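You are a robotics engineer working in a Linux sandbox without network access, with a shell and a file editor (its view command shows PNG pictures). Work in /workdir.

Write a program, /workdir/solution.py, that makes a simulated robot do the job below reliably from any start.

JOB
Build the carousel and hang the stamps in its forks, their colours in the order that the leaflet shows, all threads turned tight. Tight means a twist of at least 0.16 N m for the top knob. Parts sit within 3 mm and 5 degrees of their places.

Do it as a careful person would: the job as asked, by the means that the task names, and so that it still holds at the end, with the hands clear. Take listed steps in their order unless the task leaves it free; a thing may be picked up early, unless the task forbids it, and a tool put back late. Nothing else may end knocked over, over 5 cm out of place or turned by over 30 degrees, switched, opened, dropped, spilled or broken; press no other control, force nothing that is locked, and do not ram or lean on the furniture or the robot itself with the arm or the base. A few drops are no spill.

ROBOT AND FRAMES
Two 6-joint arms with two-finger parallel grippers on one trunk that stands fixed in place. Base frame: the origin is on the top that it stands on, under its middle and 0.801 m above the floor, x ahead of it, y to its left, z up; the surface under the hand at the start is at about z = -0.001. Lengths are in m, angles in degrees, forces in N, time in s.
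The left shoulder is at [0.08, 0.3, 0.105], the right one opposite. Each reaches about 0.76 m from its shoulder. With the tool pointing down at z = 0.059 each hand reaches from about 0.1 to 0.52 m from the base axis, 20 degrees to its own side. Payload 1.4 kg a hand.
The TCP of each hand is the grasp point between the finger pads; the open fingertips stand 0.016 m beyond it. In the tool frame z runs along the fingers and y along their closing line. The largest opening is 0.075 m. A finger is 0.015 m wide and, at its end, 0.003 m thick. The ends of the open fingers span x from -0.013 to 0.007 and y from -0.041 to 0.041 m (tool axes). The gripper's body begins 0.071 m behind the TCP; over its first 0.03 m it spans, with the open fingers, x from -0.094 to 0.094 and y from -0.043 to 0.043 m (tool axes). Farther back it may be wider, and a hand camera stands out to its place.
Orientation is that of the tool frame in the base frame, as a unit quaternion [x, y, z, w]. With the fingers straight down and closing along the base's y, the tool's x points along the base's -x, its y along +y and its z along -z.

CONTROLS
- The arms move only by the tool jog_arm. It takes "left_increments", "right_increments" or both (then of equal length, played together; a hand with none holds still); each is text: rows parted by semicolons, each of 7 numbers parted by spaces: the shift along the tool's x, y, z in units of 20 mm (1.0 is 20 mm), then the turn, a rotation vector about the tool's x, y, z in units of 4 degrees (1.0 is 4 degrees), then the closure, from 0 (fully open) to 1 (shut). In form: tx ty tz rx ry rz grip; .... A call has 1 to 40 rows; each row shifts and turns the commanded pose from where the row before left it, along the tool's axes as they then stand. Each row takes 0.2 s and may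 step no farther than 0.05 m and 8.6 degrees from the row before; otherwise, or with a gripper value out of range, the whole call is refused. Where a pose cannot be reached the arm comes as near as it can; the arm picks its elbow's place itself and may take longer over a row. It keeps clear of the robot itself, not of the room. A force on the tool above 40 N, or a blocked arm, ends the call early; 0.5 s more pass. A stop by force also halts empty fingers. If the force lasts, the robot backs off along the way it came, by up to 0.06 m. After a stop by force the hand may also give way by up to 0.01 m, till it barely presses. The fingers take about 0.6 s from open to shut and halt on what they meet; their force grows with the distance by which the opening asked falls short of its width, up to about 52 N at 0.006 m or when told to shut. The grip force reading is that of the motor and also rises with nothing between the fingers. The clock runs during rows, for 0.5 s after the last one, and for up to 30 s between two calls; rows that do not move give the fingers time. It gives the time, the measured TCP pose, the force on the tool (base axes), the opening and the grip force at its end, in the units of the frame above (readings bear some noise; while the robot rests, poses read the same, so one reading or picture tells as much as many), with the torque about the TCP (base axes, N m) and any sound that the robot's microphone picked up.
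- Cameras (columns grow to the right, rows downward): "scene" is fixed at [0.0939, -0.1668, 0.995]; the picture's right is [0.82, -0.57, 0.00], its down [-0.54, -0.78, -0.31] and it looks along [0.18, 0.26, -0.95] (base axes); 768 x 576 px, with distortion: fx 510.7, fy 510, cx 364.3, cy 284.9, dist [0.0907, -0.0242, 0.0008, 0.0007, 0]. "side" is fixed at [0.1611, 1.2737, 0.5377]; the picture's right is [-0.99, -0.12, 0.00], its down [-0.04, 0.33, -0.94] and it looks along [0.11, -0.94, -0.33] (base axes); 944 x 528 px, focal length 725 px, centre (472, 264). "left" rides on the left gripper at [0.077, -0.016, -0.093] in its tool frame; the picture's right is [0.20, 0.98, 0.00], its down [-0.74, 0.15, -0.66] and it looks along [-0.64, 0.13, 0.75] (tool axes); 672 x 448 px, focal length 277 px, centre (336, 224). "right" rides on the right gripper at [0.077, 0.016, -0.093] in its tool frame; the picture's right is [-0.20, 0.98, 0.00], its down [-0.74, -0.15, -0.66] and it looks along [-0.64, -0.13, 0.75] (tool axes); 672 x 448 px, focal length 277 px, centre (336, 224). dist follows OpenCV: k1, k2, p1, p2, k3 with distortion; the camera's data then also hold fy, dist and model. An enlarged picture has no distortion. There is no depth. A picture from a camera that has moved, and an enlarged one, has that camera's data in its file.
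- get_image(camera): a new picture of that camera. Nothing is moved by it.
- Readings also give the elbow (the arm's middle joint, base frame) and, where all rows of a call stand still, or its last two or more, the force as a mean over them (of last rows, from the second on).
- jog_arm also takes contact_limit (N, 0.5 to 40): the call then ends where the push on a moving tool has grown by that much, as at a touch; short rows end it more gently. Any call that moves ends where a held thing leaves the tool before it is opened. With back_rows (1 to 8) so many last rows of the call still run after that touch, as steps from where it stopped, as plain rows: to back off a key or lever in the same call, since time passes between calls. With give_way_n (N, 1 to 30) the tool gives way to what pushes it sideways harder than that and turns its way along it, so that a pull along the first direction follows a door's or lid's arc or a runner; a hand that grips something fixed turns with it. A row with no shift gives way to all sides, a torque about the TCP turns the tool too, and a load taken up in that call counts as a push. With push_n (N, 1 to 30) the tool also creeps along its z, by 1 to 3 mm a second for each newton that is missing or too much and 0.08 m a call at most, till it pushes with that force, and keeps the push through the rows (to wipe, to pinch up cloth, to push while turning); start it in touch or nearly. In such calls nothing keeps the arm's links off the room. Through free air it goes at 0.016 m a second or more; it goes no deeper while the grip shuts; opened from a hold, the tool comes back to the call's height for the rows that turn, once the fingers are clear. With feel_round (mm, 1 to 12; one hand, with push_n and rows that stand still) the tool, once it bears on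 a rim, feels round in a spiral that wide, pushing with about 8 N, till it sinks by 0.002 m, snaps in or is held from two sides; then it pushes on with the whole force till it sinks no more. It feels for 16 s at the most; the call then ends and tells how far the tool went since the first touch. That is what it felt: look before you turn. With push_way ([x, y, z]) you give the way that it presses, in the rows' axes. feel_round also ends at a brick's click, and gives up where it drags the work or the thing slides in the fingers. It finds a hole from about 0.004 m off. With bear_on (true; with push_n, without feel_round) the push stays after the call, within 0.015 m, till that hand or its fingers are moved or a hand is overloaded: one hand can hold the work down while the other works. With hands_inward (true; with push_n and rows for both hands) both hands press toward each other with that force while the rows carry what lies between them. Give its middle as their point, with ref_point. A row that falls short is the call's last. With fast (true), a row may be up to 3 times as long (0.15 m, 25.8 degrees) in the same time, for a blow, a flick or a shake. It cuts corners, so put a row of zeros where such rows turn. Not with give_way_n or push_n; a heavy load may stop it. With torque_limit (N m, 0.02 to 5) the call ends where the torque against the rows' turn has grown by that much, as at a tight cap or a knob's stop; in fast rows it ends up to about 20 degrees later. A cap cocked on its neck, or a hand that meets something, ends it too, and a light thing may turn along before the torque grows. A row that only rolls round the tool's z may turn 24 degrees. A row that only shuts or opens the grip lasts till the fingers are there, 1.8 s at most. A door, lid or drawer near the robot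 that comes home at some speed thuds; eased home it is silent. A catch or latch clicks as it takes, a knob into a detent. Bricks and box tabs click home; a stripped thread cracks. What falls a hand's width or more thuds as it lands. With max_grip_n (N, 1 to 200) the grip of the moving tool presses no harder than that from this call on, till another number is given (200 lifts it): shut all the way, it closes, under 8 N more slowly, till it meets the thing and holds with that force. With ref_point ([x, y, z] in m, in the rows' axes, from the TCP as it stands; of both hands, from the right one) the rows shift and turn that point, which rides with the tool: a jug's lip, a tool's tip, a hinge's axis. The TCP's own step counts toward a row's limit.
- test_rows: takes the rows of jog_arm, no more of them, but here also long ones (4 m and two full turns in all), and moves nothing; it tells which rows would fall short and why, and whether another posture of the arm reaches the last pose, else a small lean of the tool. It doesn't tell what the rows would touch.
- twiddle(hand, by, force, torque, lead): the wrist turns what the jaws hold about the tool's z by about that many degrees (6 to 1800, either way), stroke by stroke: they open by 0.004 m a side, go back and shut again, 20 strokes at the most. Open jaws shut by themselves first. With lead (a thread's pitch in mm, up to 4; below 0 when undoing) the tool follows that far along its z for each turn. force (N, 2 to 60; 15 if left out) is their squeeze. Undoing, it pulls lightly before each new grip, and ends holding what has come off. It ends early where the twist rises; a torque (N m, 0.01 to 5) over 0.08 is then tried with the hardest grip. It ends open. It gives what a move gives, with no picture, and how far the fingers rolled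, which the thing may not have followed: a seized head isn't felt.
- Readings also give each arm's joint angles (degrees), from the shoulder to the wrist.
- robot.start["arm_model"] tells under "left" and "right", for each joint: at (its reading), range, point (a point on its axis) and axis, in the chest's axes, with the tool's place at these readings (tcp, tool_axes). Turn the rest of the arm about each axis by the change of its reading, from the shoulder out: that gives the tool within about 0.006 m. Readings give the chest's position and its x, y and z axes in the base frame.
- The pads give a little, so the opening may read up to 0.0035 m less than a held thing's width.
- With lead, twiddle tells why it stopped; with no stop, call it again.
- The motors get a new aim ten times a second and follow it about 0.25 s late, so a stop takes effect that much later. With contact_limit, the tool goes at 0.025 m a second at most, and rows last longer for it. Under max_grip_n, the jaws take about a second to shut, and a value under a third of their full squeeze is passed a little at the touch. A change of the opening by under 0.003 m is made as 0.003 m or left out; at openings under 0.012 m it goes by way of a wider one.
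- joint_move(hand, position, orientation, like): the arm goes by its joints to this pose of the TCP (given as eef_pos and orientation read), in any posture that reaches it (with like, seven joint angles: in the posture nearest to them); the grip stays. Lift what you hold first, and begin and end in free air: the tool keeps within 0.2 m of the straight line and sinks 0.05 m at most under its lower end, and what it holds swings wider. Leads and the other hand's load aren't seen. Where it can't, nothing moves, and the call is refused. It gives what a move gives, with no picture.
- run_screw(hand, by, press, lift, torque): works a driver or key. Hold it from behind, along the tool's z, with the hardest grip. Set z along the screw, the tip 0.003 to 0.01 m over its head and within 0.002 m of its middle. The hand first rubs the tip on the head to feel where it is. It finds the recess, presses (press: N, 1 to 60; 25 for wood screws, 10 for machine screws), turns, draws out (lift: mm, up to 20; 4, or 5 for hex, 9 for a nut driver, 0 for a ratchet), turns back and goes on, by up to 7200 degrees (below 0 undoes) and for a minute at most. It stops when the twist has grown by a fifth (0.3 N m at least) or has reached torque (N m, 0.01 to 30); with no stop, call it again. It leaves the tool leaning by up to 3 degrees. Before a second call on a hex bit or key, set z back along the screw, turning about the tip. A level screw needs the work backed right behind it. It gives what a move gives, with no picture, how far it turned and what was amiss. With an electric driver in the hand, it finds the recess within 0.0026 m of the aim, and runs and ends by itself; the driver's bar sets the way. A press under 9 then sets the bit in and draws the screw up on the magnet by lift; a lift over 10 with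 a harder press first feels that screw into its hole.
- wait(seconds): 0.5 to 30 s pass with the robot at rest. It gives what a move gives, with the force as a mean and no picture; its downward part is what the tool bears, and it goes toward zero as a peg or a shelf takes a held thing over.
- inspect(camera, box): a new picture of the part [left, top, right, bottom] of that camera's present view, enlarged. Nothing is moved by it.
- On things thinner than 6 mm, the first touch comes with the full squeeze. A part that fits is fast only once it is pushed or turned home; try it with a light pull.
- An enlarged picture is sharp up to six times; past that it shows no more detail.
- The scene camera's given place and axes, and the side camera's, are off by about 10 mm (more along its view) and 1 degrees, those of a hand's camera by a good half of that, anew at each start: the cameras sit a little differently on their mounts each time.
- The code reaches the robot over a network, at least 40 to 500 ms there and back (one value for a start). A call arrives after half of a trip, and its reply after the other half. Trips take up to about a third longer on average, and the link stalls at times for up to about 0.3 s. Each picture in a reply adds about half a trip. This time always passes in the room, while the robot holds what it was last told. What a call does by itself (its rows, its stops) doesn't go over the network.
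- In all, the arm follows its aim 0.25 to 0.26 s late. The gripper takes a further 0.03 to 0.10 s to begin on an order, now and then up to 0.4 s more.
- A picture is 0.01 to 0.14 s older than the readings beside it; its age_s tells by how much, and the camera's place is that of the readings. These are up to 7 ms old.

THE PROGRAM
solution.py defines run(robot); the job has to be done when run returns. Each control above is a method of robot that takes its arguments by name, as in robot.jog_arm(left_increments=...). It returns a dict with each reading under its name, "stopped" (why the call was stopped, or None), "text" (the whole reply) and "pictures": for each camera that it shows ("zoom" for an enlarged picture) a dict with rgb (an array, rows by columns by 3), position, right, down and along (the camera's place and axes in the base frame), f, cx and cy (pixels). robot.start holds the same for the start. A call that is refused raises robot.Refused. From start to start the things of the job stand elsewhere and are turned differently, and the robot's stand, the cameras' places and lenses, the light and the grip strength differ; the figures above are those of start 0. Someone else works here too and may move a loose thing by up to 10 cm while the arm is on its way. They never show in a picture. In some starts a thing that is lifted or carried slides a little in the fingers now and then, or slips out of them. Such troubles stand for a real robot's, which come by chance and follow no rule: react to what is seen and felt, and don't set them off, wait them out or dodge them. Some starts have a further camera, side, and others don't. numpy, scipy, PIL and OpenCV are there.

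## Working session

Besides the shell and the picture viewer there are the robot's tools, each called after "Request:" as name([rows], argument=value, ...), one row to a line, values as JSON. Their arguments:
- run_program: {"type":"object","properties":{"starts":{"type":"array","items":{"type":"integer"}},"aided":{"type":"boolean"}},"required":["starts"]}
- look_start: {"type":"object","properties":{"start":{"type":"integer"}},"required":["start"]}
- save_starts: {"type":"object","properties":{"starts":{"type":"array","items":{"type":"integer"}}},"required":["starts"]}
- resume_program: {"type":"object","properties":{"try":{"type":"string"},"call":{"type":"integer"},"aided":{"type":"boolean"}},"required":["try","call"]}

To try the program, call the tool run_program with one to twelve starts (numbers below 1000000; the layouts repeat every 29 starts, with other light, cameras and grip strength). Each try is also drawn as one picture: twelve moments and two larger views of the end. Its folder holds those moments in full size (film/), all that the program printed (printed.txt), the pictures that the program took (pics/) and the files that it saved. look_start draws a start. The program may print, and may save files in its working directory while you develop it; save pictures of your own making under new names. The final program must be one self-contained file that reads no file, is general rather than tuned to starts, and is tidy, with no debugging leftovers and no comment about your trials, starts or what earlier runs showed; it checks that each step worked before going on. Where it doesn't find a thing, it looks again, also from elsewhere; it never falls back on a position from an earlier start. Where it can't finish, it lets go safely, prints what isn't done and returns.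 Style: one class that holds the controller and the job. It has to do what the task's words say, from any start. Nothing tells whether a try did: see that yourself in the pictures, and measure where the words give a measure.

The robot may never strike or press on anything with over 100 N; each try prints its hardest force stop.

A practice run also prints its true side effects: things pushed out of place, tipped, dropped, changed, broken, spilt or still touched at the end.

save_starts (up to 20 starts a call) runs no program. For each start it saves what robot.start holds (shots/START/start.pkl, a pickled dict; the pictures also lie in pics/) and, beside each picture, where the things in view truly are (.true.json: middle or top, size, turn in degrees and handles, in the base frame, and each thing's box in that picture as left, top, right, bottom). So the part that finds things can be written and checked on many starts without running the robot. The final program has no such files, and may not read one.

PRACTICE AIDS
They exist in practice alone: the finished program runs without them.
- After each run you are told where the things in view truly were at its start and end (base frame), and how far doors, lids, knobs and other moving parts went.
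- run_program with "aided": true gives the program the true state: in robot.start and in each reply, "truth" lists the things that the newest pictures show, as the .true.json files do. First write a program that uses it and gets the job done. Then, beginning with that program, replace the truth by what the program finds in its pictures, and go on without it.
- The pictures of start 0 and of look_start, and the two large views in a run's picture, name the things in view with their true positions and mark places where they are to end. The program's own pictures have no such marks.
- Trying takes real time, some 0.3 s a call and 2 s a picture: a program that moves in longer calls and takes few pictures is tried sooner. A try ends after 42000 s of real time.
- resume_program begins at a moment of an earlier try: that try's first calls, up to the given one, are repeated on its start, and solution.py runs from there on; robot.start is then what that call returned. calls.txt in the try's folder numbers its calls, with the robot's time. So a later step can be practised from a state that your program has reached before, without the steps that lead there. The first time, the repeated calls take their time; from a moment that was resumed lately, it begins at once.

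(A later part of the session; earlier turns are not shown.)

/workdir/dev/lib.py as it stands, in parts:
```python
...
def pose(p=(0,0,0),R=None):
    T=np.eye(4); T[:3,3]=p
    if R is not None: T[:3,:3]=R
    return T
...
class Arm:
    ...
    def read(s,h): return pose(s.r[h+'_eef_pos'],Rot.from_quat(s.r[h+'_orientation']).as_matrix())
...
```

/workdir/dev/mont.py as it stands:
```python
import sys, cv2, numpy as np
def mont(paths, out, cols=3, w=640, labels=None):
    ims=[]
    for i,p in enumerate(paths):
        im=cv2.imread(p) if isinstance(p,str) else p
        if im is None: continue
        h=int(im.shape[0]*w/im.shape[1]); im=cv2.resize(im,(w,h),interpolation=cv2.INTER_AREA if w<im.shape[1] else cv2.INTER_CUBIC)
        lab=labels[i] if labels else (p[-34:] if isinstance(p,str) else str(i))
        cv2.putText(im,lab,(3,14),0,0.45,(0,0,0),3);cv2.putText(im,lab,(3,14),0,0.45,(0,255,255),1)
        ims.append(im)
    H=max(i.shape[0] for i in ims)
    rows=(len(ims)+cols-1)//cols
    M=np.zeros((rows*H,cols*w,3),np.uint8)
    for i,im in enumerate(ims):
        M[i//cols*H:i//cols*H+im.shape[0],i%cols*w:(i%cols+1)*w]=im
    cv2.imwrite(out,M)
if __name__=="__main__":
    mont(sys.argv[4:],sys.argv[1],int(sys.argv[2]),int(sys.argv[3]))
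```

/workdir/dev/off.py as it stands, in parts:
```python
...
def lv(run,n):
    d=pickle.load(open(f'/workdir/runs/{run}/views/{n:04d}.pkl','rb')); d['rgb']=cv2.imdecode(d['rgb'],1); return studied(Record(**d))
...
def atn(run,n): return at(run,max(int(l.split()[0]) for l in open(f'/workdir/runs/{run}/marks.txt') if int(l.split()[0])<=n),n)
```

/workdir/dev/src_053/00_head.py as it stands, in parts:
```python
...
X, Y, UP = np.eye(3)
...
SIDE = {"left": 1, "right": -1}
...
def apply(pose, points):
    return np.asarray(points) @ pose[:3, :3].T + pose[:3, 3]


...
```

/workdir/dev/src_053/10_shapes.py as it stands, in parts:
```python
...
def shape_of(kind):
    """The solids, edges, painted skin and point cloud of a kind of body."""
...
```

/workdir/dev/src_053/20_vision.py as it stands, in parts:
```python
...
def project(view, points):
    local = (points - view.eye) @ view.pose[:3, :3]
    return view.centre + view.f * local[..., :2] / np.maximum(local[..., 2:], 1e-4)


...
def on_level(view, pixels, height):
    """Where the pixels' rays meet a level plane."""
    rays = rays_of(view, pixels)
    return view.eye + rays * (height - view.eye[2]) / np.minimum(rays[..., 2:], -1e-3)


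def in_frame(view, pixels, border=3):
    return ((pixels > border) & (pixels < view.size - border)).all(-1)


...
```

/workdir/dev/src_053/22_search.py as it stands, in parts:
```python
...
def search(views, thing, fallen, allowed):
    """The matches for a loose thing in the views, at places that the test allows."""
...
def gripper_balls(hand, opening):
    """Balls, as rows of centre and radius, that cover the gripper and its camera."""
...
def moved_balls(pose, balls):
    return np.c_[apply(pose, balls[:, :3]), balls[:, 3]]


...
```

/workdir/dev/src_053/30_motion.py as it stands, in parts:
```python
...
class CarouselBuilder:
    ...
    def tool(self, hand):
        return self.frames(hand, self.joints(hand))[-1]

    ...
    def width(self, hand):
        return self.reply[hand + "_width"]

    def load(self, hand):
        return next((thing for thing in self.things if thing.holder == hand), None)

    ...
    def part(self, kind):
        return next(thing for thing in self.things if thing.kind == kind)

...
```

View /workdir/runs/054_start81/film.png

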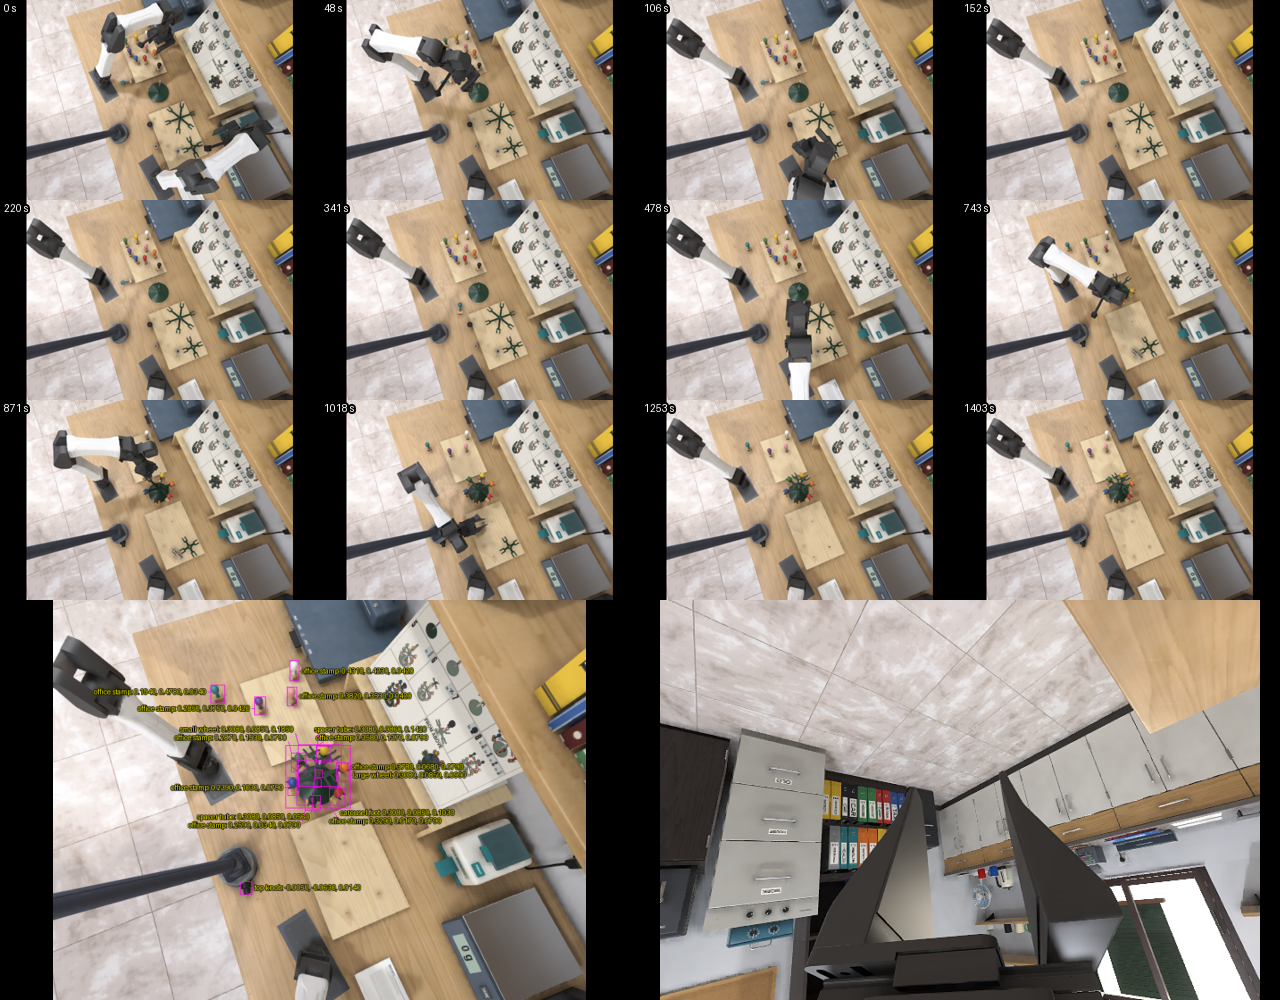

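```bash
cd /workdir && sed -n 1,75p runs/054_start81/log.txt | cut -c1-150 | grep -v "find.*stamp"; ls runs/054_start81/film
```

```text
[19 t18 c1] find foot True (array([304.27,  87.47, 112.24]), 1)
[149 t152 c31] find large wheel True (array([327.98, -96.73,  12.06]), 0)
[150 t152 c31] find small wheel True (array([ 301.22, -261.63,   11.55]), 0)
[151 t152 c32] find tube True (array([ 133.44, -159.43,   35.74]), 1)
[152 t152 c33] find tube True (array([ 215.46, -234.  ,   37.24]), 0)
[153 t152 c34] find knob True (array([162.64, -44.56,  17.01]), 175)
[527 t191 c55] PICK teal stamp left cost 19.8 grip 60/16 pick 6/14 place -94/14 [146. 247.  20.] [144.  30.  18.] 0
[531 t290 c55]  see teal stamp [0.82] [-1.   0.4 -1.9 -0.5  1.3  0.2]
[535 t295 c55]  see teal stamp [0.72] [0.9 0.4 0.8 0.  0.3 0.4]
[540 t301 c55]  see teal stamp [0.86] [-0.6 -0.2  2.  -0.1 -0.  -2.6]
[541 t301 c55] PUT DOWN teal stamp [144.  30.  18.] 88
[544 t307 c56]  see teal stamp [0.86] [-0.1 -0.1 -0.6 -0.6 -0.8  0.1]
[556 t320 c56]  see teal stamp [0.77] [ 0.9 -0.3 -0.7  1.3 -0.1  0.2]
[607 t333 c57] PICK teal stamp left cost 11.8 grip 60/16 pick 62/27 place 79/60 [174.  86.  19.] [180. 480.   8.] 0
[611 t351 c58]  see teal stamp [0.81] [-0.5 -0.5 -1.6 -1.8 -0.8  0.4]
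[614 t355 c58]  see teal stamp [0.81] [ 0.5 -0.4  0.6 -0.1 -0.2 -0.1]
[620 t361 c58]  see teal stamp [0.83] [ 0.  -0.3  0.3  0.1  0.4  0.9]
[622 t361 c58] PUT DOWN teal stamp [180. 480.   8.] 0
[625 t368 c58]  see teal stamp [0.75] [-0.2  0.1  0.1  0.2  0.4  2.4]
[638 t382 c59]  see teal stamp [0.72] [ 0.4 -2.   0.6  0.2  0.2 -0.7]
[686 t384 c64] PICK tube left cost 4.2 grip 57/16 pick -80/57 place -36/56 [ 133. -156.   61.] [299.  92.  59.] 0
[689 t405 c64]  see tube [0.84] [ 0.7 -1.8 -1.5  0.1  0.6  0. ]
[691 t408 c64]  see tube [0.76] [-1.  -0.3  0.   0.1  0.2 -0. ]
[698 t416 c65]  see tube [0.89] [ 0.3 -0.3  0.3  0.4  0.1 -0.3]
[702 t421 c65]  see tube [0.94] [-0.2  0.2  0.3 -0.1 -0.3 -0.2]
[706 t430 c66]  rod [ -1.8  -0.3 225.7] lean 0.5 [0.88, 0.85, 0.98, 0.72]
[711 t435 c66]  rod [ -0.2   0.9 211.4] lean 0.1 [0.86, 0.71, 0.98, 0.73]
[714 t437 c66]  rod [ -0.1   0.5 211.6] lean 0.1 [0.87, 0.69, 0.97, 0.73]
[719 t443 c66]  down 199 True [-0.0, -0.2, 0.0, 0.4, -0.5]
[721 t443 c67]  rod [ -0.5   0.  198.3] lean 0.2 [0.85, 0.88, 0.94, 0.79]
[725 t448 c67]  down 188 True [-0.4, -0.3, 0.4, 0.5]
[738 t462 c67]  down 23 True [-0.1, 1.3, 0.1, -0.4, -0.0, -0.9, -1.0, 0.0, 1.1, 0.6, 1.2, 1.0, 1.6]
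[741 t466 c67]  onrod [0.83]
[742 t468 c68] PICK large wheel right cost 4.0 grip 14/16 pick 20/42 place 79/42 [324. -98.  23.] [299.  91. 120.] 0
[748 t480 c68]  see large wheel [0.76] [ 1.8  0.8  4.4 -0.1  0.  -0.2]
[750 t483 c69]  see large wheel [0.81] [ 0.7 -0.2 -0.   0.  -0.1 -0.1]
[757 t491 c69]  see large wheel [0.74] [ 1.9  0.5  3.3 -0.4  0.5 -6.7]
[763 t499 c70]  see large wheel [0.72] [ 0.4  0.6  0.7 -0.1 -0.   0. ]
[767 t508 c71]  rod [  1.4  -3.2 223.6] lean 0.8 [0.75, 0.73, 0.66, 0.62]
[772 t513 c72]  rod [ -1.   -0.1 210.6] lean 0.3 [0.75, 0.79, 0.7, 0.63]
[778 t518 c73]  rod [ -1.8   0.7 209.6] lean 0.2 [0.74, 0.77, 0.68, 0.62]
[781 t521 c74]  rod [ -0.1   1.  210. ] lean 0.3 [0.76, 0.69, 0.66, 0.64]
[787 t526 c75]  rod [  1.    1.4 211.9] lean 0.1 [0.74, 0.75, 0.7, 0.58]
[792 t530 c76]  rod [ -0.6   0.  211. ] lean 0.0 [0.75, 0.71, 0.68, 0.57]
[797 t537 c76]  down 199 True [-0.8, -0.9, -0.5, 0.7, 3.0]
[799 t537 c77]  rod [  0.8   0.5 199.3] lean 0.8 [0.76, 0.71, 0.68, 0.57]
[804 t544 c77]  down 188 True [1.6, 2.9, 1.4, 1.0, 0.8]
[810 t551 c77]  down 121 True [0.5, 1.6, 1.0, 1.0, 0.2, 2.0]
[813 t555 c78]  onrod [0.8]
[817 t557 c79] PICK red stamp left cost 2.3 grip 60/16 pick 0/28 place -62/28 [325. 301.  67.] [276. 155.  52.] 0
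[823 t570 c79]  see red stamp [0.77] [ 1.4 -1.8  3.7 -0.3 -0.3 -0.2]
[825 t572 c79]  see red stamp [0.77] [ 0.1  0.3  1.   0.   0.  -0.2]
[830 t578 c79]  see red stamp [0.75] [-1.4  0.3  1.7 -0.1 -0.6 -0.6]
[836 t584 c80]  see red stamp [0.76] [-0.2  0.2 -0.1  0.1 -0.  -0.3]
[837 t584 c80]  fork [30.1 -1.7 10.4] [-0.5  0.3  0.9] [0.78, 0.72] true r30.5 yaw 1.0
[841 t588 c81]  fork [24.4  0.3  8.7] [-0.  -0.4 -0.8] [0.77, 0.77] true r25.1 yaw 0.0
[844 t592 c82]  fork [ 2.5 -0.   8.7] [ 0.  -0.  -0.1] [0.8, 0.76] true r3.9 yaw 0.0
[849 t598 c83]  fork [-1.5  0.2 -0.4] [-0.1  0.6  0.4] [0.78, 0.78] true r-1.5 yaw 1.0
[853 t601 c84] PICK orange stamp left cost 2.4 grip 60/16 pick 0/28 place -13/28 [391. 303.  68.] [229. 105.  43.] 0
[856 t605 c84]  see orange stamp [0.75] [ 1.6 -1.9  3.3 -0.  -0.5  0.1]
[858 t607 c84]  see orange stamp [0.74] [ 0.3 -0.7  0.4  0.3  0.1  0. ]
[865 t615 c84]  see orange stamp [0.7] [ 0.9  0.3 -0.2  0.8  0.6  0.5]
[870 t623 c85]  see orange stamp [0.71] [-1.4  0.2  1.6 -1.  -1.1  0.4]
[871 t623 c85]  fork [34.3 -0.5 10.8] [-0.4 -1.5 -0.5] [0.71, 0.81] true r37.7 yaw -1.0
[874 t626 c86]  fork [30.  -0.   8.9] [-0.1  2.5  0.9] [0.72, 0.8] true r29.4 yaw -1.0
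00_0s.png
01_48s.png
02_106s.png
03_152s.png
04_220s.png
05_341s.png
06_478s.png
07_743s.png
08_871s.png
09_1018s.png
10_1253s.png
11_1403s.png
```

```bash
cd /workdir && cat src/30_motion.py
```

```text
# ----------------------------------------------------------------- controller

def in_hand(thing):
    return isinstance(thing.holder, str)


class CarouselBuilder:
    """The controller and the job. A step that goes wrong raises RuntimeError and is tried anew."""

    def __init__(self, robot):
        self.robot, self.reply = robot, robot.start
        self.troubles = RuntimeError, ValueError, IndexError, cv2.error, robot.Refused
        self.arms = {}
        for hand in SIDE:
            mount = inv(self.told_pose(hand)) @ picture_pose(robot.start["pictures"][hand])
            self.arms[hand] = Record(aim=self.joints(hand), opening=FULL_OPENING, offsets=np.zeros(6),
                                     stand=np.eye(4), told_mount=mount, mount=mount,
                                     way_out=[withdrawn(self.told_pose(hand), 0.045, 0.01)],
                                     errand=parked(hand), setbacks=[])
        self.scene_error, self.calibrations = np.eye(4), 0
        self.fixtures, self.floor, self.caution = robot_fixtures(np.eye(4)), 0.09, 0.045
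        self.machines, self.pegs, self.stirred, self.inspections = np.array([-UP]), [], False, 0
        self.things, self.unseen, self.unchecked, self.order, self.tight = [], [], [], {}, False
        self.foot = self.new_thing("foot", "bottle green")

    def new_thing(self, kind, paint):
        name = f"{paint} stamp" if "stamp" in kind else kind
        thing = Record(number=len(self.things), name=name, kind=kind, paint=paint, pose=None,
                       grip=GRIPS.get(kind), holder=None, goal=None, doubtful=False,
                       rounds=0, moves=0, misses=[])
        self.things.append(thing)
        return thing

    # ------------------------------------------------------------- the arms' state

    def told_pose(self, hand):
        pose = shift(self.reply[hand + "_eef_pos"])
        pose[:3, :3] = Rotation.from_quat(self.reply[hand + "_orientation"]).as_matrix()
        return pose

    def joints(self, hand):
        return arm_joints(hand, self.told_pose(hand))

    def frames(self, hand, joints):
        return self.arms[hand].stand @ arm_frames(hand, joints + self.arms[hand].offsets)[0]

    def tool(self, hand):
        return self.frames(hand, self.joints(hand))[-1]

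    def joints_for(self, hand, tool):
        return arm_joints(hand, inv(self.arms[hand].stand) @ tool) - self.arms[hand].offsets

    def width(self, hand):
        return self.reply[hand + "_width"]

    def load(self, hand):
        return next((thing for thing in self.things if thing.holder == hand), None)

    # ----------------------------------------------------------- the things' state

    def frame_of(self, holder):
        """The pose of what holds a thing: a hand, another thing or, with None, the work top."""
        if holder is None:
            return np.eye(4)
        return self.tool(holder) if isinstance(holder, str) else self.pose_of(holder)

    def pose_of(self, thing):
        return self.frame_of(thing.holder) @ thing.pose

    def height_of(self, thing):
        return (self.pose_of(thing) - self.foot.pose)[2, 3]

    def put(self, thing, holder, pose):
        """Note where a thing is and what holds it."""
        thing.holder, thing.pose = holder, inv(self.frame_of(holder)) @ pose

    def known(self):
        return [thing for thing in self.things if thing.pose is not None]

    def part(self, kind):
        return next(thing for thing in self.things if thing.kind == kind)

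    def held_by(self, holder):
        return [thing for thing in self.things if thing.holder == holder]

    def fitted(self):
        return [thing for thing in self.things if isinstance(thing.holder, Record)]

    def loose(self):
        return [thing for thing in self.held_by(None) if thing is not self.foot]

    @contextmanager
    def supposing(self, thing, holder, pose):
        """Take a thing to be elsewhere for a moment."""
        before = thing.holder, thing.pose
        self.put(thing, holder, pose)
        try:
            yield
        finally:
            thing.holder, thing.pose = before

    # ------------------------------------------------------------------ clearance

    def obstacles(self, hand, without=(), working=False):
        """What a hand has to keep clear of.

        At work the other arm makes way, and the fingers may go down to the top.
        """
        clouds = [apply(self.pose_of(thing), shape_of(thing.kind).cloud) for thing in self.known()
                  if thing.holder != hand and thing not in without]
        frames = self.frames(OTHER[hand], parked(OTHER[hand]) if working else self.joints(OTHER[hand]))
        near, far = link_balls(frames)
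        gripper = moved_balls(frames[-1], gripper_balls(OTHER[hand], self.arms[OTHER[hand]].opening))
        balls = np.vstack([near, far, gripper[gripper[:, 3] > 0], gripper[gripper[:, 3] < 0][::12]])
        return Record(tree=cKDTree(np.vstack([*clouds, *self.pegs, self.machines])), balls=balls,
                      floors=(BOARD, -1) if working else (self.floor, self.floor))

    def clearance(self, hand, joints, obstacles, opening=None, load=None):
        """The least gap between an arm in a posture, with its load, and anything else."""
        frames = self.frames(hand, joints)
        if opening is None:
            opening = load.grip.width if load else self.arms[hand].opening
        balls = gripper_balls(hand, opening)
        if load:
            points = apply(load.pose, shape_of(load.kind).cloud[::7])
            balls = np.vstack([balls, np.c_[points, np.zeros(len(points))]])
        near, far = link_balls(frames)
        balls = np.vstack([far, moved_balls(frames[-1], balls)])
        centres, radii = balls[:, :3], balls[:, 3]
        own = (cdist(centres, near[:, :3]) - near[:, 3]).min(1) + 0.004
        own[:len(far)] = 1
        things, _ = obstacles.tree.query(centres, eps=0.1, distance_upper_bound=0.06 + self.caution)
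        other_arm = (cdist(centres, obstacles.balls[:, :3]) - obstacles.balls[:, 3]).min(1) - 0.01
        others = np.min([things, other_arm, distance_to(self.fixtures, centres)], 0)
        height = centres[:, 2] - np.where(radii > 0, *obstacles.floors)
        return (np.min([own, others - self.caution, height], 0) - radii).min()

    def route(self, hand, goal, margin=MARGIN):
        """Postures that lead clear of everything to the goal, or None."""
        load, obstacles = self.load(hand), self.obstacles(hand)
        nodes = [self.joints(hand), goal]
        ends = [(end, self.clearance(hand, end, obstacles, load=load)) for end in nodes]
        for end in nodes[:2]:
            tool = self.frames(hand, end)[-1]
            back = -heading(bearing(-tool[:3, 0]))
            for away, up in ((0, 0.04), (0, 0.1), (0.05, 0.05), (0.1, 0.03), (0.1, 0.12), (0, 0.18)):
                nodes.append(self.joints_for(hand, shift(away * back + up * UP) @ tool))
        for outward, shape in product(-np.linspace(nodes[0][0], goal[0], 3), WAYPOINTS):
            nodes.append(posture(hand, outward, *shape))
        nodes = nodes[:2] + [np.clip(node, *(JOINT_RANGE + (4, -4)).T) for node in nodes[2:]]

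        @lru_cache(maxsize=None)
        def free(i, j):
            share, length = 0, travel(nodes[i], nodes[j]) + 1e-6
            while share < 1:
                joints = nodes[i] + share * (nodes[j] - nodes[i])
                needed = min([margin] + [gap - 1.5 * MM + margin * travel(end, joints) / 0.075
                                         for end, gap in ends])
                spare = self.clearance(hand, joints, obstacles, load=load) - needed
                if spare < 0:
                    return False
                share += np.clip(0.7 * spare, 0.008, 0.03) / length
            return True

        lengths = np.array([[travel(a, b) + 0.03 for b in nodes] for a in nodes])
        while True:
            way, before = [1], dijkstra(lengths, indices=0, return_predecessors=True)[1]
            if before[1] < 0:
                return None
            while way[0]:
                way.insert(0, before[way[0]])
            legs, postures = list(zip(way, way[1:])), [nodes[k] for k in way[1:]]
            passed = next((k for k, leg in enumerate(legs) if not free(*leg)), len(legs))
            if passed == len(legs):
                passed = self.permitted(hand, postures)
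            if passed == len(legs):
                return postures
            lengths[legs[passed]] = lengths[legs[passed][::-1]] = np.inf

    def test(self, hand, postures):
        """What the robot has to say against going through the postures."""
        arm = self.arms[hand]
        steps = steps_through(hand, [arm.aim, *postures])
        return self.robot.test_rows(**increments(hand, steps, arm.opening))["text"]

    def permitted(self, hand, postures):
        """How many of the postures an arm gets to, as the robot keeps clear of itself."""
        count, starts = 40 // len(postures), [self.arms[hand].aim] + postures
        aims = np.vstack([np.linspace(a, b, count + 1)[1:] for a, b in zip(starts, postures)])
        short = re.search(r"fall short: row (\d+)", self.test(hand, aims))
        return (int(short[1]) - 1) // count if short else len(postures)

    def reaches(self, hand, joints):
        """Whether the robot lets an arm stand in a posture, which it is asked where that is near it."""
        ahead = self.frames(hand, joints)[-1, 0, 3]
        return ahead > 0.23 or "no clear posture" not in self.test(hand, joints + np.outer((0, 1), SAG))

    def dislike(self, hand, joints):
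        """The cost of postures near those in which something has gone wrong."""
        distances = [travel(joints, other) for other in self.arms[hand].setbacks]
        return sum((6 * np.exp(-(far / 0.07) ** 2) for far in distances), np.zeros(joints.shape[:-1]))

    # --------------------------------------------------------------------- motion

    def play(self, hand, postures, stride=0.035):
        """Move through the postures, by about stride a row. Tell whether the move was completed."""
        arm, steps, completed = self.arms[hand], [], True
        for goal in postures:
            count = max(travel(arm.aim, goal) / stride, 1)
            while True:
                leg = steps_through(hand, np.linspace(arm.aim, goal, round(count) + 1))
                if norm(leg[:, :3], axis=1).max() < 0.048 and norm(leg[:, 3:], axis=1).max() < 8.3:
                    break
                count = 1.15 * count + 1
            steps, arm.aim = [*steps, *leg], goal
        while steps and completed:
            self.reply = self.robot.jog_arm(**increments(hand, steps[:40], arm.opening))
            completed = not (self.reply["stopped"] or "out of reach" in self.reply["text"])
            steps = steps[40:]
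        if not completed:
            arm.aim = self.joints(hand)
        thing = self.load(hand)
        if thing and not self.holds(hand, thing):
            self.release(hand)
            raise RuntimeError(f"the {thing.name} slipped out of the fingers")
        return completed

    def back_out(self, hand):
        """Leave a narrow place by the way that was noted on going in."""
        arm = self.arms[hand]
        while arm.way_out:
            self.glide(hand, arm.way_out.pop(0), 0.006)

    def go(self, hand, goal, opening=IDLE_OPENING):
        """Travel through free air to a posture, with the fingers so far open if they are empty."""
        arm = self.arms[hand]
        self.back_out(hand)
        arm.errand = goal
        if not self.load(hand) and opening != arm.opening:
            if opening < arm.opening:
                self.set_opening(hand, opening)
            arm.opening = opening
        elif travel(arm.aim, goal) < 0.01:
            return
        postures = self.route(hand, goal) or self.route(hand, goal, MARGIN / 3)
        if postures is None:
            raise RuntimeError(f"the {hand} arm has no free way")
        if not self.play(hand, postures):
            raise RuntimeError(f"the {hand} arm was stopped on its way")
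        self.settle(hand, 0.7)

    def rest(self, hand, berth=PARKING[0]):
        """Swing an arm out of the way, but not beyond the work top if it holds something."""
        self.go(hand, posture(hand, *(CARRYING if self.load(hand) else berth)))

    def park(self, berth=PARKING[0]):
        for hand in SIDE:
            self.rest(hand, berth)

    def glide(self, hand, goal, stride=0.008):
        """Move the tool straight to a pose. Tell whether the move was completed."""
        arm = self.arms[hand]
        start = self.frames(hand, arm.aim)[-1]
        step = offset(start, goal)
        count = int(max(norm(step[:3]) / stride, norm(step[3:]) / 5)) + 1
        postures = [self.joints_for(hand, nudge(start, step * (k + 1) / count)) for k in range(count)]
        if min(map(joint_margin, postures)) < -1:
            raise RuntimeError(f"the {hand} arm cannot reach")
        return self.play(hand, postures)

    def steer(self, hand, goal, stride=0.008, slack=1):
        """Glide to a pose till the soft joints come to rest there. Tell whether they did."""
        for _ in range(4):
            if not self.glide(hand, goal, stride):
                return False
            self.settle(hand, 0.45)
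            miss = offset(self.tool(hand), goal)
            blocked = norm(self.reply[hand + "_contact_force"]) > BLOCKING_FORCE
            if blocked or norm(miss / (MM, MM, 1.6 * MM, 1, 1, 1)) < slack:
                break
        return norm(miss[:3]) < 3 * MM

    def settle(self, hand, share):
        """Learn from where the joints have come to rest what they are truly aiming at."""
        arm = self.arms[hand]
        arm.aim = arm.aim + share * (self.joints(hand) - arm.aim)

    def set_opening(self, hand, opening):
        arm = self.arms[hand]
        arm.opening = opening
        self.play(hand, [arm.aim])

    def holds(self, hand, thing):
        return -0.007 < self.width(hand) - thing.grip.width < 0.009

    def release(self, hand):
        """Open the fingers a little, and leave the load where it is."""
        thing = self.load(hand)
        if thing:
            self.put(thing, None, self.pose_of(thing))
            self.arms[hand].way_out = []
            self.set_opening(hand, max(thing.grip.width, self.width(hand)) + RELEASE)
```

```bash
cd /workdir && cat > /tmp/k1.py <<'EOF'
exec(open('dev/off.py').read())
run='054_start81'
b=atn(run,700); knob=b.part('knob'); P=apply(knob.pose,shape_of('knob').middle); tree=cKDTree(apply(knob.pose,shape_of('knob').cloud))
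print(P)
for l in open(f'runs/{run}/replies.txt'):
    n=int(l.split()[0])
    if 520<n<960 and 'left_eef_pos' in l:
        for h in SIDE:
            for k in ('_eef_pos','_orientation','_width'): b.reply[h+k]=eval(re.search(h+k+r': (\[.*?\]|[\d.]+)',l)[1])
        for h in SIDE:
            B=moved_balls(b.tool(h),gripper_balls(h,b.width(h))); g=tree.query(B[:,:3])[0]-B[:,3]
            if g.min()<0.03: print(n,h,round(g.min()*1000,1),(gripper_balls(h,b.width(h))[g.argmin()]*1000).round(),re.search(h+r'_contact_force: (\[.*?\])',l)[1])
ims=[];nm=[]
for f in sorted(glob.glob(f'runs/{run}/views/*.pkl')):
    n=int(f[-8:-4])
    if 600<n<960:
        d=pickle.load(open(f,'rb')); v=Record(**d)
        px=project(v,P)
        if (P-v.eye)@v.pose[:3,2]>0.02 and in_frame(v,px):
            im=cv2.imdecode(d['rgb'],1)[...,::-1].copy(); cv2.circle(im,tuple(px.astype(int)),12,(0,255,0),2); ims.append(im[::-1,::-1].copy()); nm.append(str(n))
print(nm)
mont(ims[:12],'dev/m1.png',4,380,nm[:12])
EOF
python3 /tmp/k1.py; grep -n -A22 "def gripper_balls" src/*.py | cut -d- -f3-
```

```text
[ 0.16 -0.04  0.02]
546 left 29.6 [-93. -14. -43.  -4.] [-1.3, 0.5, 1.8]
547 left 28.7 [-93. -14. -43.  -4.] [-1.8, -0.6, 2.3]
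548 left 27.3 [-93. -14. -43.  -4.] [-0.7, 0.2, 1.8]
549 left 25.7 [-93. -14. -43.  -4.] [-0.7, 0.5, 1.7]
550 left 24.9 [-93. -14. -43.  -4.] [-0.2, 0.3, 2.2]
551 left 25.4 [-93. -14. -43.  -4.] [-0.9, -0.4, 2.1]
552 left 24.8 [-93. -14. -43.  -4.] [-0.1, -0.8, 4.8]
553 left 24.7 [-93. -14. -43.  -4.] [-1.2, 0.9, 9.3]
554 left 25.1 [-93. -19. -43.  -4.] [-0.7, 0.6, 2.5]
['938', '939', '941', '944', '949']
src/22_search.py:337:def gripper_balls(hand, opening):
    """Balls, as rows of centre and radius, that cover the gripper and its camera."""
    rows = [row_of_balls((0.087, -0.018 * SIDE[hand], -0.104), 0 * X, 0.019, 1),
            row_of_balls((0, 0, -0.125), (0.075, -0.016 * SIDE[hand], -0.108), 0.009, 6),
            row_of_balls((-0.044, 0, -0.105), (-0.044, 0, -0.185), 0.032, 4)]
    for y in (-0.034, -0.012, 0.012, 0.034):
        rows.append(row_of_balls((-0.08, y, -0.077), (-0.006, y, -0.077), 0.018, 5))
    for side in (1, -1):
        cloud = shape_of(side).cloud + side * opening / 2 * Y
        near = cloud[:, 2] > -0.02
        points = np.vstack([thinned(cloud[near], 6 * MM), thinned(cloud[~near], 15 * MM),
                            cloud[ConvexHull(cloud).vertices]])
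        rows.append(np.c_[points, np.full(len(points), -FINGER_LEEWAY)])
    return np.vstack(rows)


def moved_balls(pose, balls):
    return np.c_[apply(pose, balls[:, :3]), balls[:, 3]]


def link_balls(frames):
    """Balls that cover an arm: those of its base and upper arm, and those of the rest."""
    places = frames[:, :3, 3]
```

View /workdir/dev/m1.png

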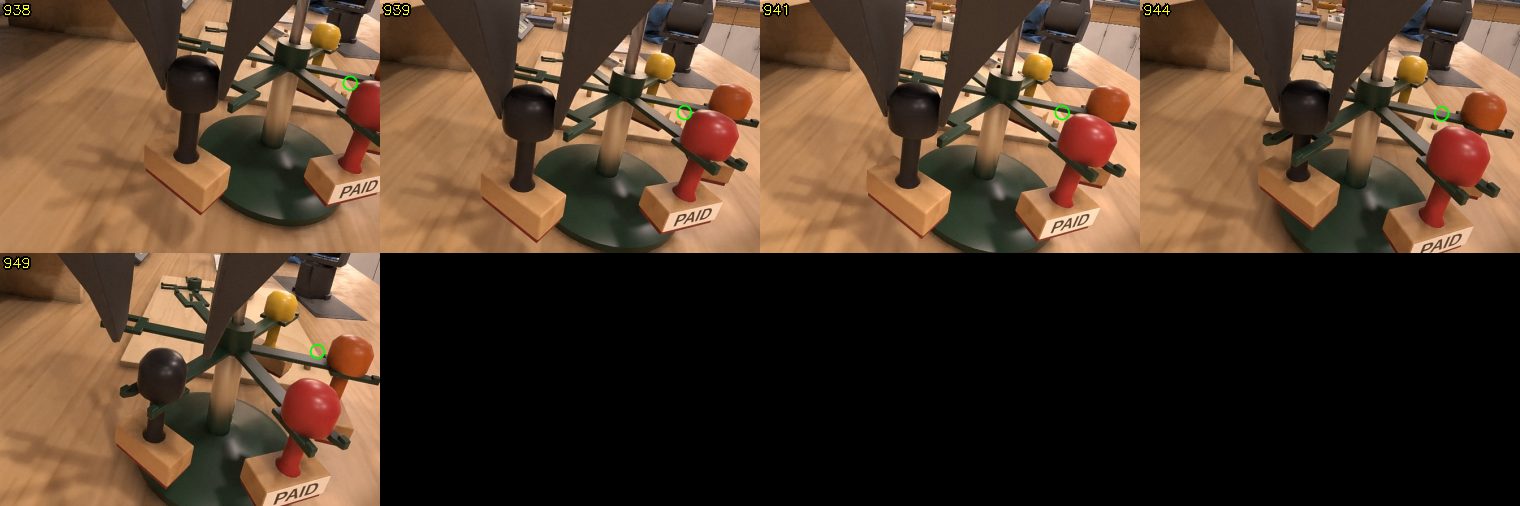

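```bash
cd /workdir && sed -n 145,170p runs/054_start81/log.txt | cut -c1-150 | grep -v "stamp"; dev/FT 054_start81 right 700 816 | cut -c1-150 | awk 'NR<4 || ($1>=742 && $1<=764) || $1>811'; python3 - <<'EOF'
import cv2,numpy as np
ims=[cv2.imread(f'/workdir/runs/054_start81/film/{n}.png') for n in ('05_341s','06_478s','07_743s')]
print(ims[0].shape)
cv2.imwrite('/workdir/dev/m1.png',np.hstack([cv2.resize(im[230:530,220:480],None,fx=2,fy=2,interpolation=cv2.INTER_CUBIC) for im in ims]))
EOF
```

```text
[1116 t915 c130]  INSP blue [-1.2 -0.8  0.2] [-1.3  0.2 -0.7] [0.71, 0.62, 0.0, 0.0, 0.69, 0.73] true r-0.7 yaw -1.0
[1119 t915 c132]  INSP black [-0.9  0.3  0.6] [0.5 0.4 0.5] [0.77, 0.61, 0.0, 0.0, 0.67, 0.72] true r-1.3 yaw 0.0
[1152 t933 c136] PICK tube right cost 4.4 grip 57/16 pick -10/42 place 54/42 [ 213. -233.   63.] [299.  92. 108.] 0
[1158 t948 c136]  see tube [0.19] [0. 0. 0. 0. 0. 0.]
Looking again: the tube is not where it was.
[1161 t957 c137]  turn large wheel 0
[1177 t957 c141] find small wheel True (array([ 287.26, -251.1 ,   11.56]), 0)
[1178 t957 c144] find tube True (array([ 209.81, -248.18,   16.5 ]), 90)
[1180 t957 c146] find knob True (array([ -9.98, -61.7 ,  15.98]), 89)
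[1214 t974 c147] PICK tube left cost 8.7 grip 57/16 pick -71/40 place -180/50 [ 201. -222.   23.] [220. -80.   8.] 0
[1219 t992 c147]  see tube [0.69] [ 2.  -3.1  1.  -0.8 -0.  -0.1]
[1222 t996 c147]  see tube [0.76] [-1.  -2.  -0.5  0.  -0.1 -0.2]
[1227 t1002 c148]  see tube [0.84] [-0.4  1.9  0.3  0.4  0.2 -0.2]
[1228 t1002 c148] PUT DOWN tube [220. -80.   8.] 0
[1231 t1009 c148]  see tube [0.87] [-0.2 -0.2  0.5  0.3  0.2  0.1]
[1239 t1018 c148]  see tube [0.9] [ 2.  -0.1  0.7 -0.4  0.1  0. ]
701 t421.3 [-0.2435, -0.6341, 0.2231] F[-0.6, -0.8, 1.2] T[-0.02, 0.02, 0.05] w0.046 [-132.2, 27.5, 0.0, 49.6, 72.4, 90.1, -0.1]
704 t430.4 [0.2213, -0.0362, 0.2446] F[1.9, 1.7, 2.0] T[-0.01, 0.06, 0.07] w0.0749 [58.6, -21.4, 0.0, 104.9, 48.6, 90.1, 0.0]
707 t433.1 [0.2212, -0.0361, 0.2446] F[0.8, 1.9, 2.6] T[-0.06, 0.02, 0.08] w0.0749 [58.6, -21.4, 0.0, 104.9, 48.6, 90.0, 0.0]
742 t467.7 [0.2212, -0.0361, 0.2445] F[0.2, 2.1, 2.4] T[-0.02, 0.03, 0.02] w0.0749 [58.6, -21.4, 0.0, 104.9, 48.6, 90.0, 0.0]
744 t477.1 [0.2212, -0.0361, 0.2445] F[1.8, 1.9, 2.6] T[-0.03, 0.02, 0.03] w0.0749 [58.6, -21.4, 0.0, 104.9, 48.6, 90.0, 0.0]
745 t478.4 [0.2212, -0.0365, 0.2438] F[-0.6, 0.5, -2.0] T[-0.04, 0.03, -0.04] w0.04 [58.5, -21.6, 0.0, 105.3, 48.3, 89.9, -0.1]
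747 t480.5 [0.3154, -0.1146, 0.102] F[-0.7, 0.7, 2.6] T[-0.03, 0.05, 0.07] w0.04 [41.8, -15.4, 0.0, 129.7, 26.6, 104.3, 12.7]
749 t483.4 [0.3187, -0.1137, 0.0445] F[0.1, 0.9, 1.6] T[-0.04, 0.04, -0.01] w0.04 [41.5, -10.1, 0.0, 139.3, 11.9, 104.5, 12.8]
751 t485.4 [0.3327, -0.1105, 0.0267] F[-2.9, -2.1, 0.2] T[-0.07, 0.05, -0.06] w0.04 [40.4, -4.7, 0.0, 139.5, 6.2, 104.4, 11.9]
752 t486.3 [0.3333, -0.1093, 0.0261] F[-2.7, -2.1, 0.4] T[-0.03, 0.02, 0.0] w0.04 [40.5, -4.4, 0.0, 139.3, 6.1, 104.4, 11.9]
753 t487.2 [0.3334, -0.1092, 0.0263] F[1.3, 2.4, -0.3] T[-0.03, 0.0, -0.03] w0.04 [40.1, -4.5, 0.0, 139.3, 6.1, 103.4, 11.7]
754 t488.1 [0.3331, -0.108, 0.0267] F[-3.1, -2.1, 0.5] T[0.01, 0.01, -0.01] w0.04 [40.3, -4.4, 0.0, 139.2, 6.1, 103.5, 11.5]
755 t489.2 [0.3353, -0.1082, 0.0284] F[-0.2, -1.4, 0.0] T[0.02, -0.08, -0.02] w0.0229 [40.1, -4.3, 0.0, 138.8, 6.3, 103.7, 11.3]
756 t491.3 [0.3328, -0.1091, 0.0632] F[0.8, -0.6, -5.5] T[0.03, -0.04, 0.0] w0.0229 [40.1, -8.2, 0.0, 132.8, 17.1, 103.3, 11.5]
758 t493.1 [0.3328, -0.1091, 0.0631] F[-0.2, -0.8, -4.3] T[0.05, -0.01, 0.01] w0.0229 [40.1, -8.2, 0.0, 132.8, 17.0, 103.3, 11.5]
760 t494.4 [0.3328, -0.1091, 0.0631] F[-0.3, 0.0, -3.8] T[0.07, -0.02, -0.03] w0.0229 [40.1, -8.2, 0.0, 132.8, 17.0, 103.3, 11.5]
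762 t499.1 [0.3136, 0.0785, 0.2424] F[-5.3, -6.1, -7.0] T[0.05, -0.08, -0.04] w0.0229 [50.9, 21.2, 0.0, 58.1, 64.7, 67.8, -31.0]
812 t554.8 [0.3112, 0.0265, 0.1556] F[3.7, 3.5, 2.1] T[0.01, -0.02, -0.04] w0.033 [45.3, 5.5, 0.0, 98.9, 38.8, 63.6, -35.0]
814 t556.9 [0.3112, 0.0264, 0.1556] F[3.7, 2.9, 0.3] T[0.0, -0.03, -0.04] w0.033 [45.3, 5.5, 0.0, 98.9, 38.8, 63.6, -35.0]
(400, 640, 3)
```

View /workdir/dev/m1.png

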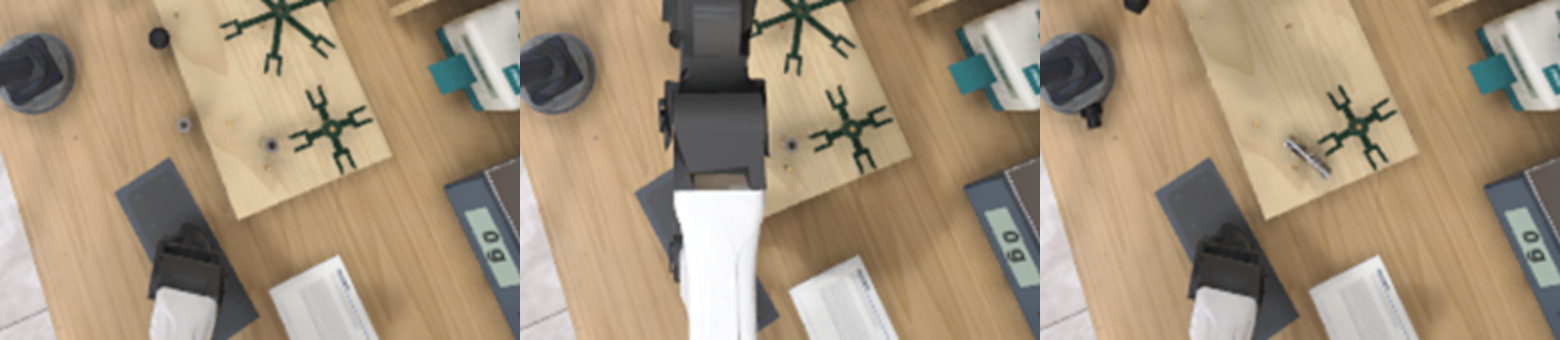

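```bash
cd /workdir && python3 dev/mont.py dev/m1.png 3 560 runs/054_start81/ov/0748* runs/054_start81/ov/0750* runs/054_start81/ov/0757*; grep -h -A4 "PICK .* wheel" runs/05[0-4]*/log.txt | grep " see " | awk 'NR%4==3' | cut -c1-90 | head -0
```

```text
(no output)
```

View /workdir/dev/m1.png

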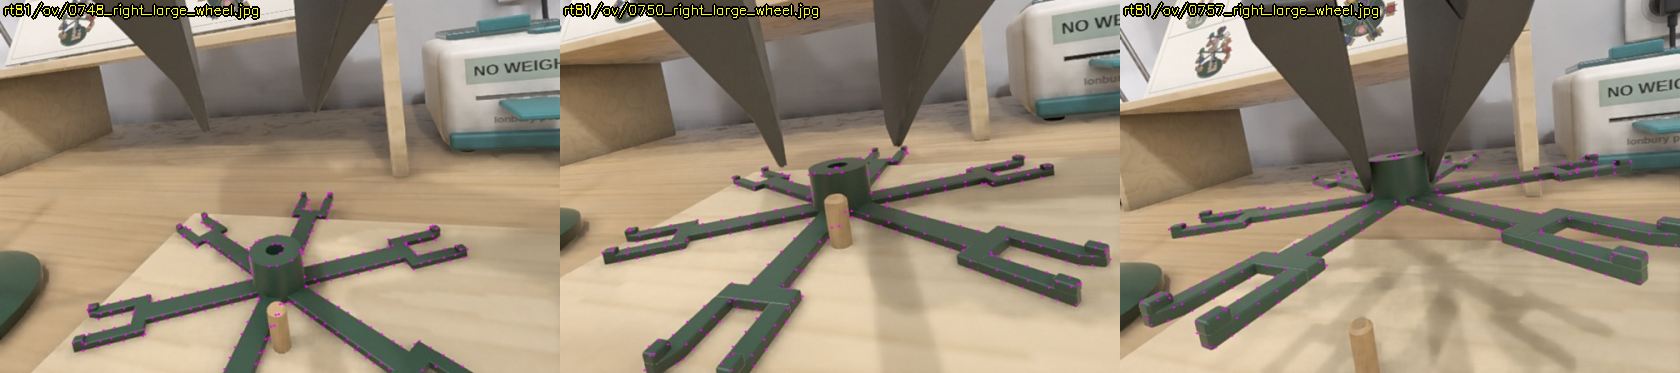

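```bash
cd /workdir && cat > /tmp/k2.py <<'EOF'
exec(open('dev/off.py').read())
run='054_start81'
for n,(x,y) in ((748,(277,309)),(750,(837-560,199)),(757,(1361-1120,325))):
    v=lv(run,n); s=v.rgb.shape[1]/560; px=np.array([v.rgb.shape[1]-x*s,v.rgb.shape[0]-y*s]); print(n,on_level(v,px,0.025)*1000)
b=atn(run,700); ims=[];nm=[]
tube=[t for t in b.things if t.kind=='tube' and t.holder is None][0]; sw=b.part('small wheel')
for f in sorted(glob.glob(f'runs/{run}/views/*.pkl')):
    n=int(f[-8:-4])
    if 757<n<940:
        d=pickle.load(open(f,'rb')); v=Record(**d); Ps=[apply(tube.pose,0.03*UP),apply(sw.pose,0.018*UP),np.array([.307,-.107,.025])]
        Ps=[project(v,P) for P in Ps if (P-v.eye)@v.pose[:3,2]>0.02 and in_frame(v,project(v,P))]
        if Ps:
            im=cv2.imdecode(d['rgb'],1)[...,::-1].copy()
            for px in Ps: cv2.circle(im,tuple(px.astype(int)),8,(0,255,0),1)
            ims.append(im[::-1,::-1].copy()); nm.append(str(n))
print(nm); k=np.linspace(0,len(nm)-1,6).astype(int)
mont([ims[i] for i in k],'dev/m1.png',3,520,[nm[i] for i in k])
EOF
python3 /tmp/k2.py
```

```text
748 [ 294.66 -101.81   25.  ]
750 [ 291.29 -103.24   25.  ]
757 [278.78 -91.3   25.  ]
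['836', '837', '841', '844', '849', '938', '939']
```

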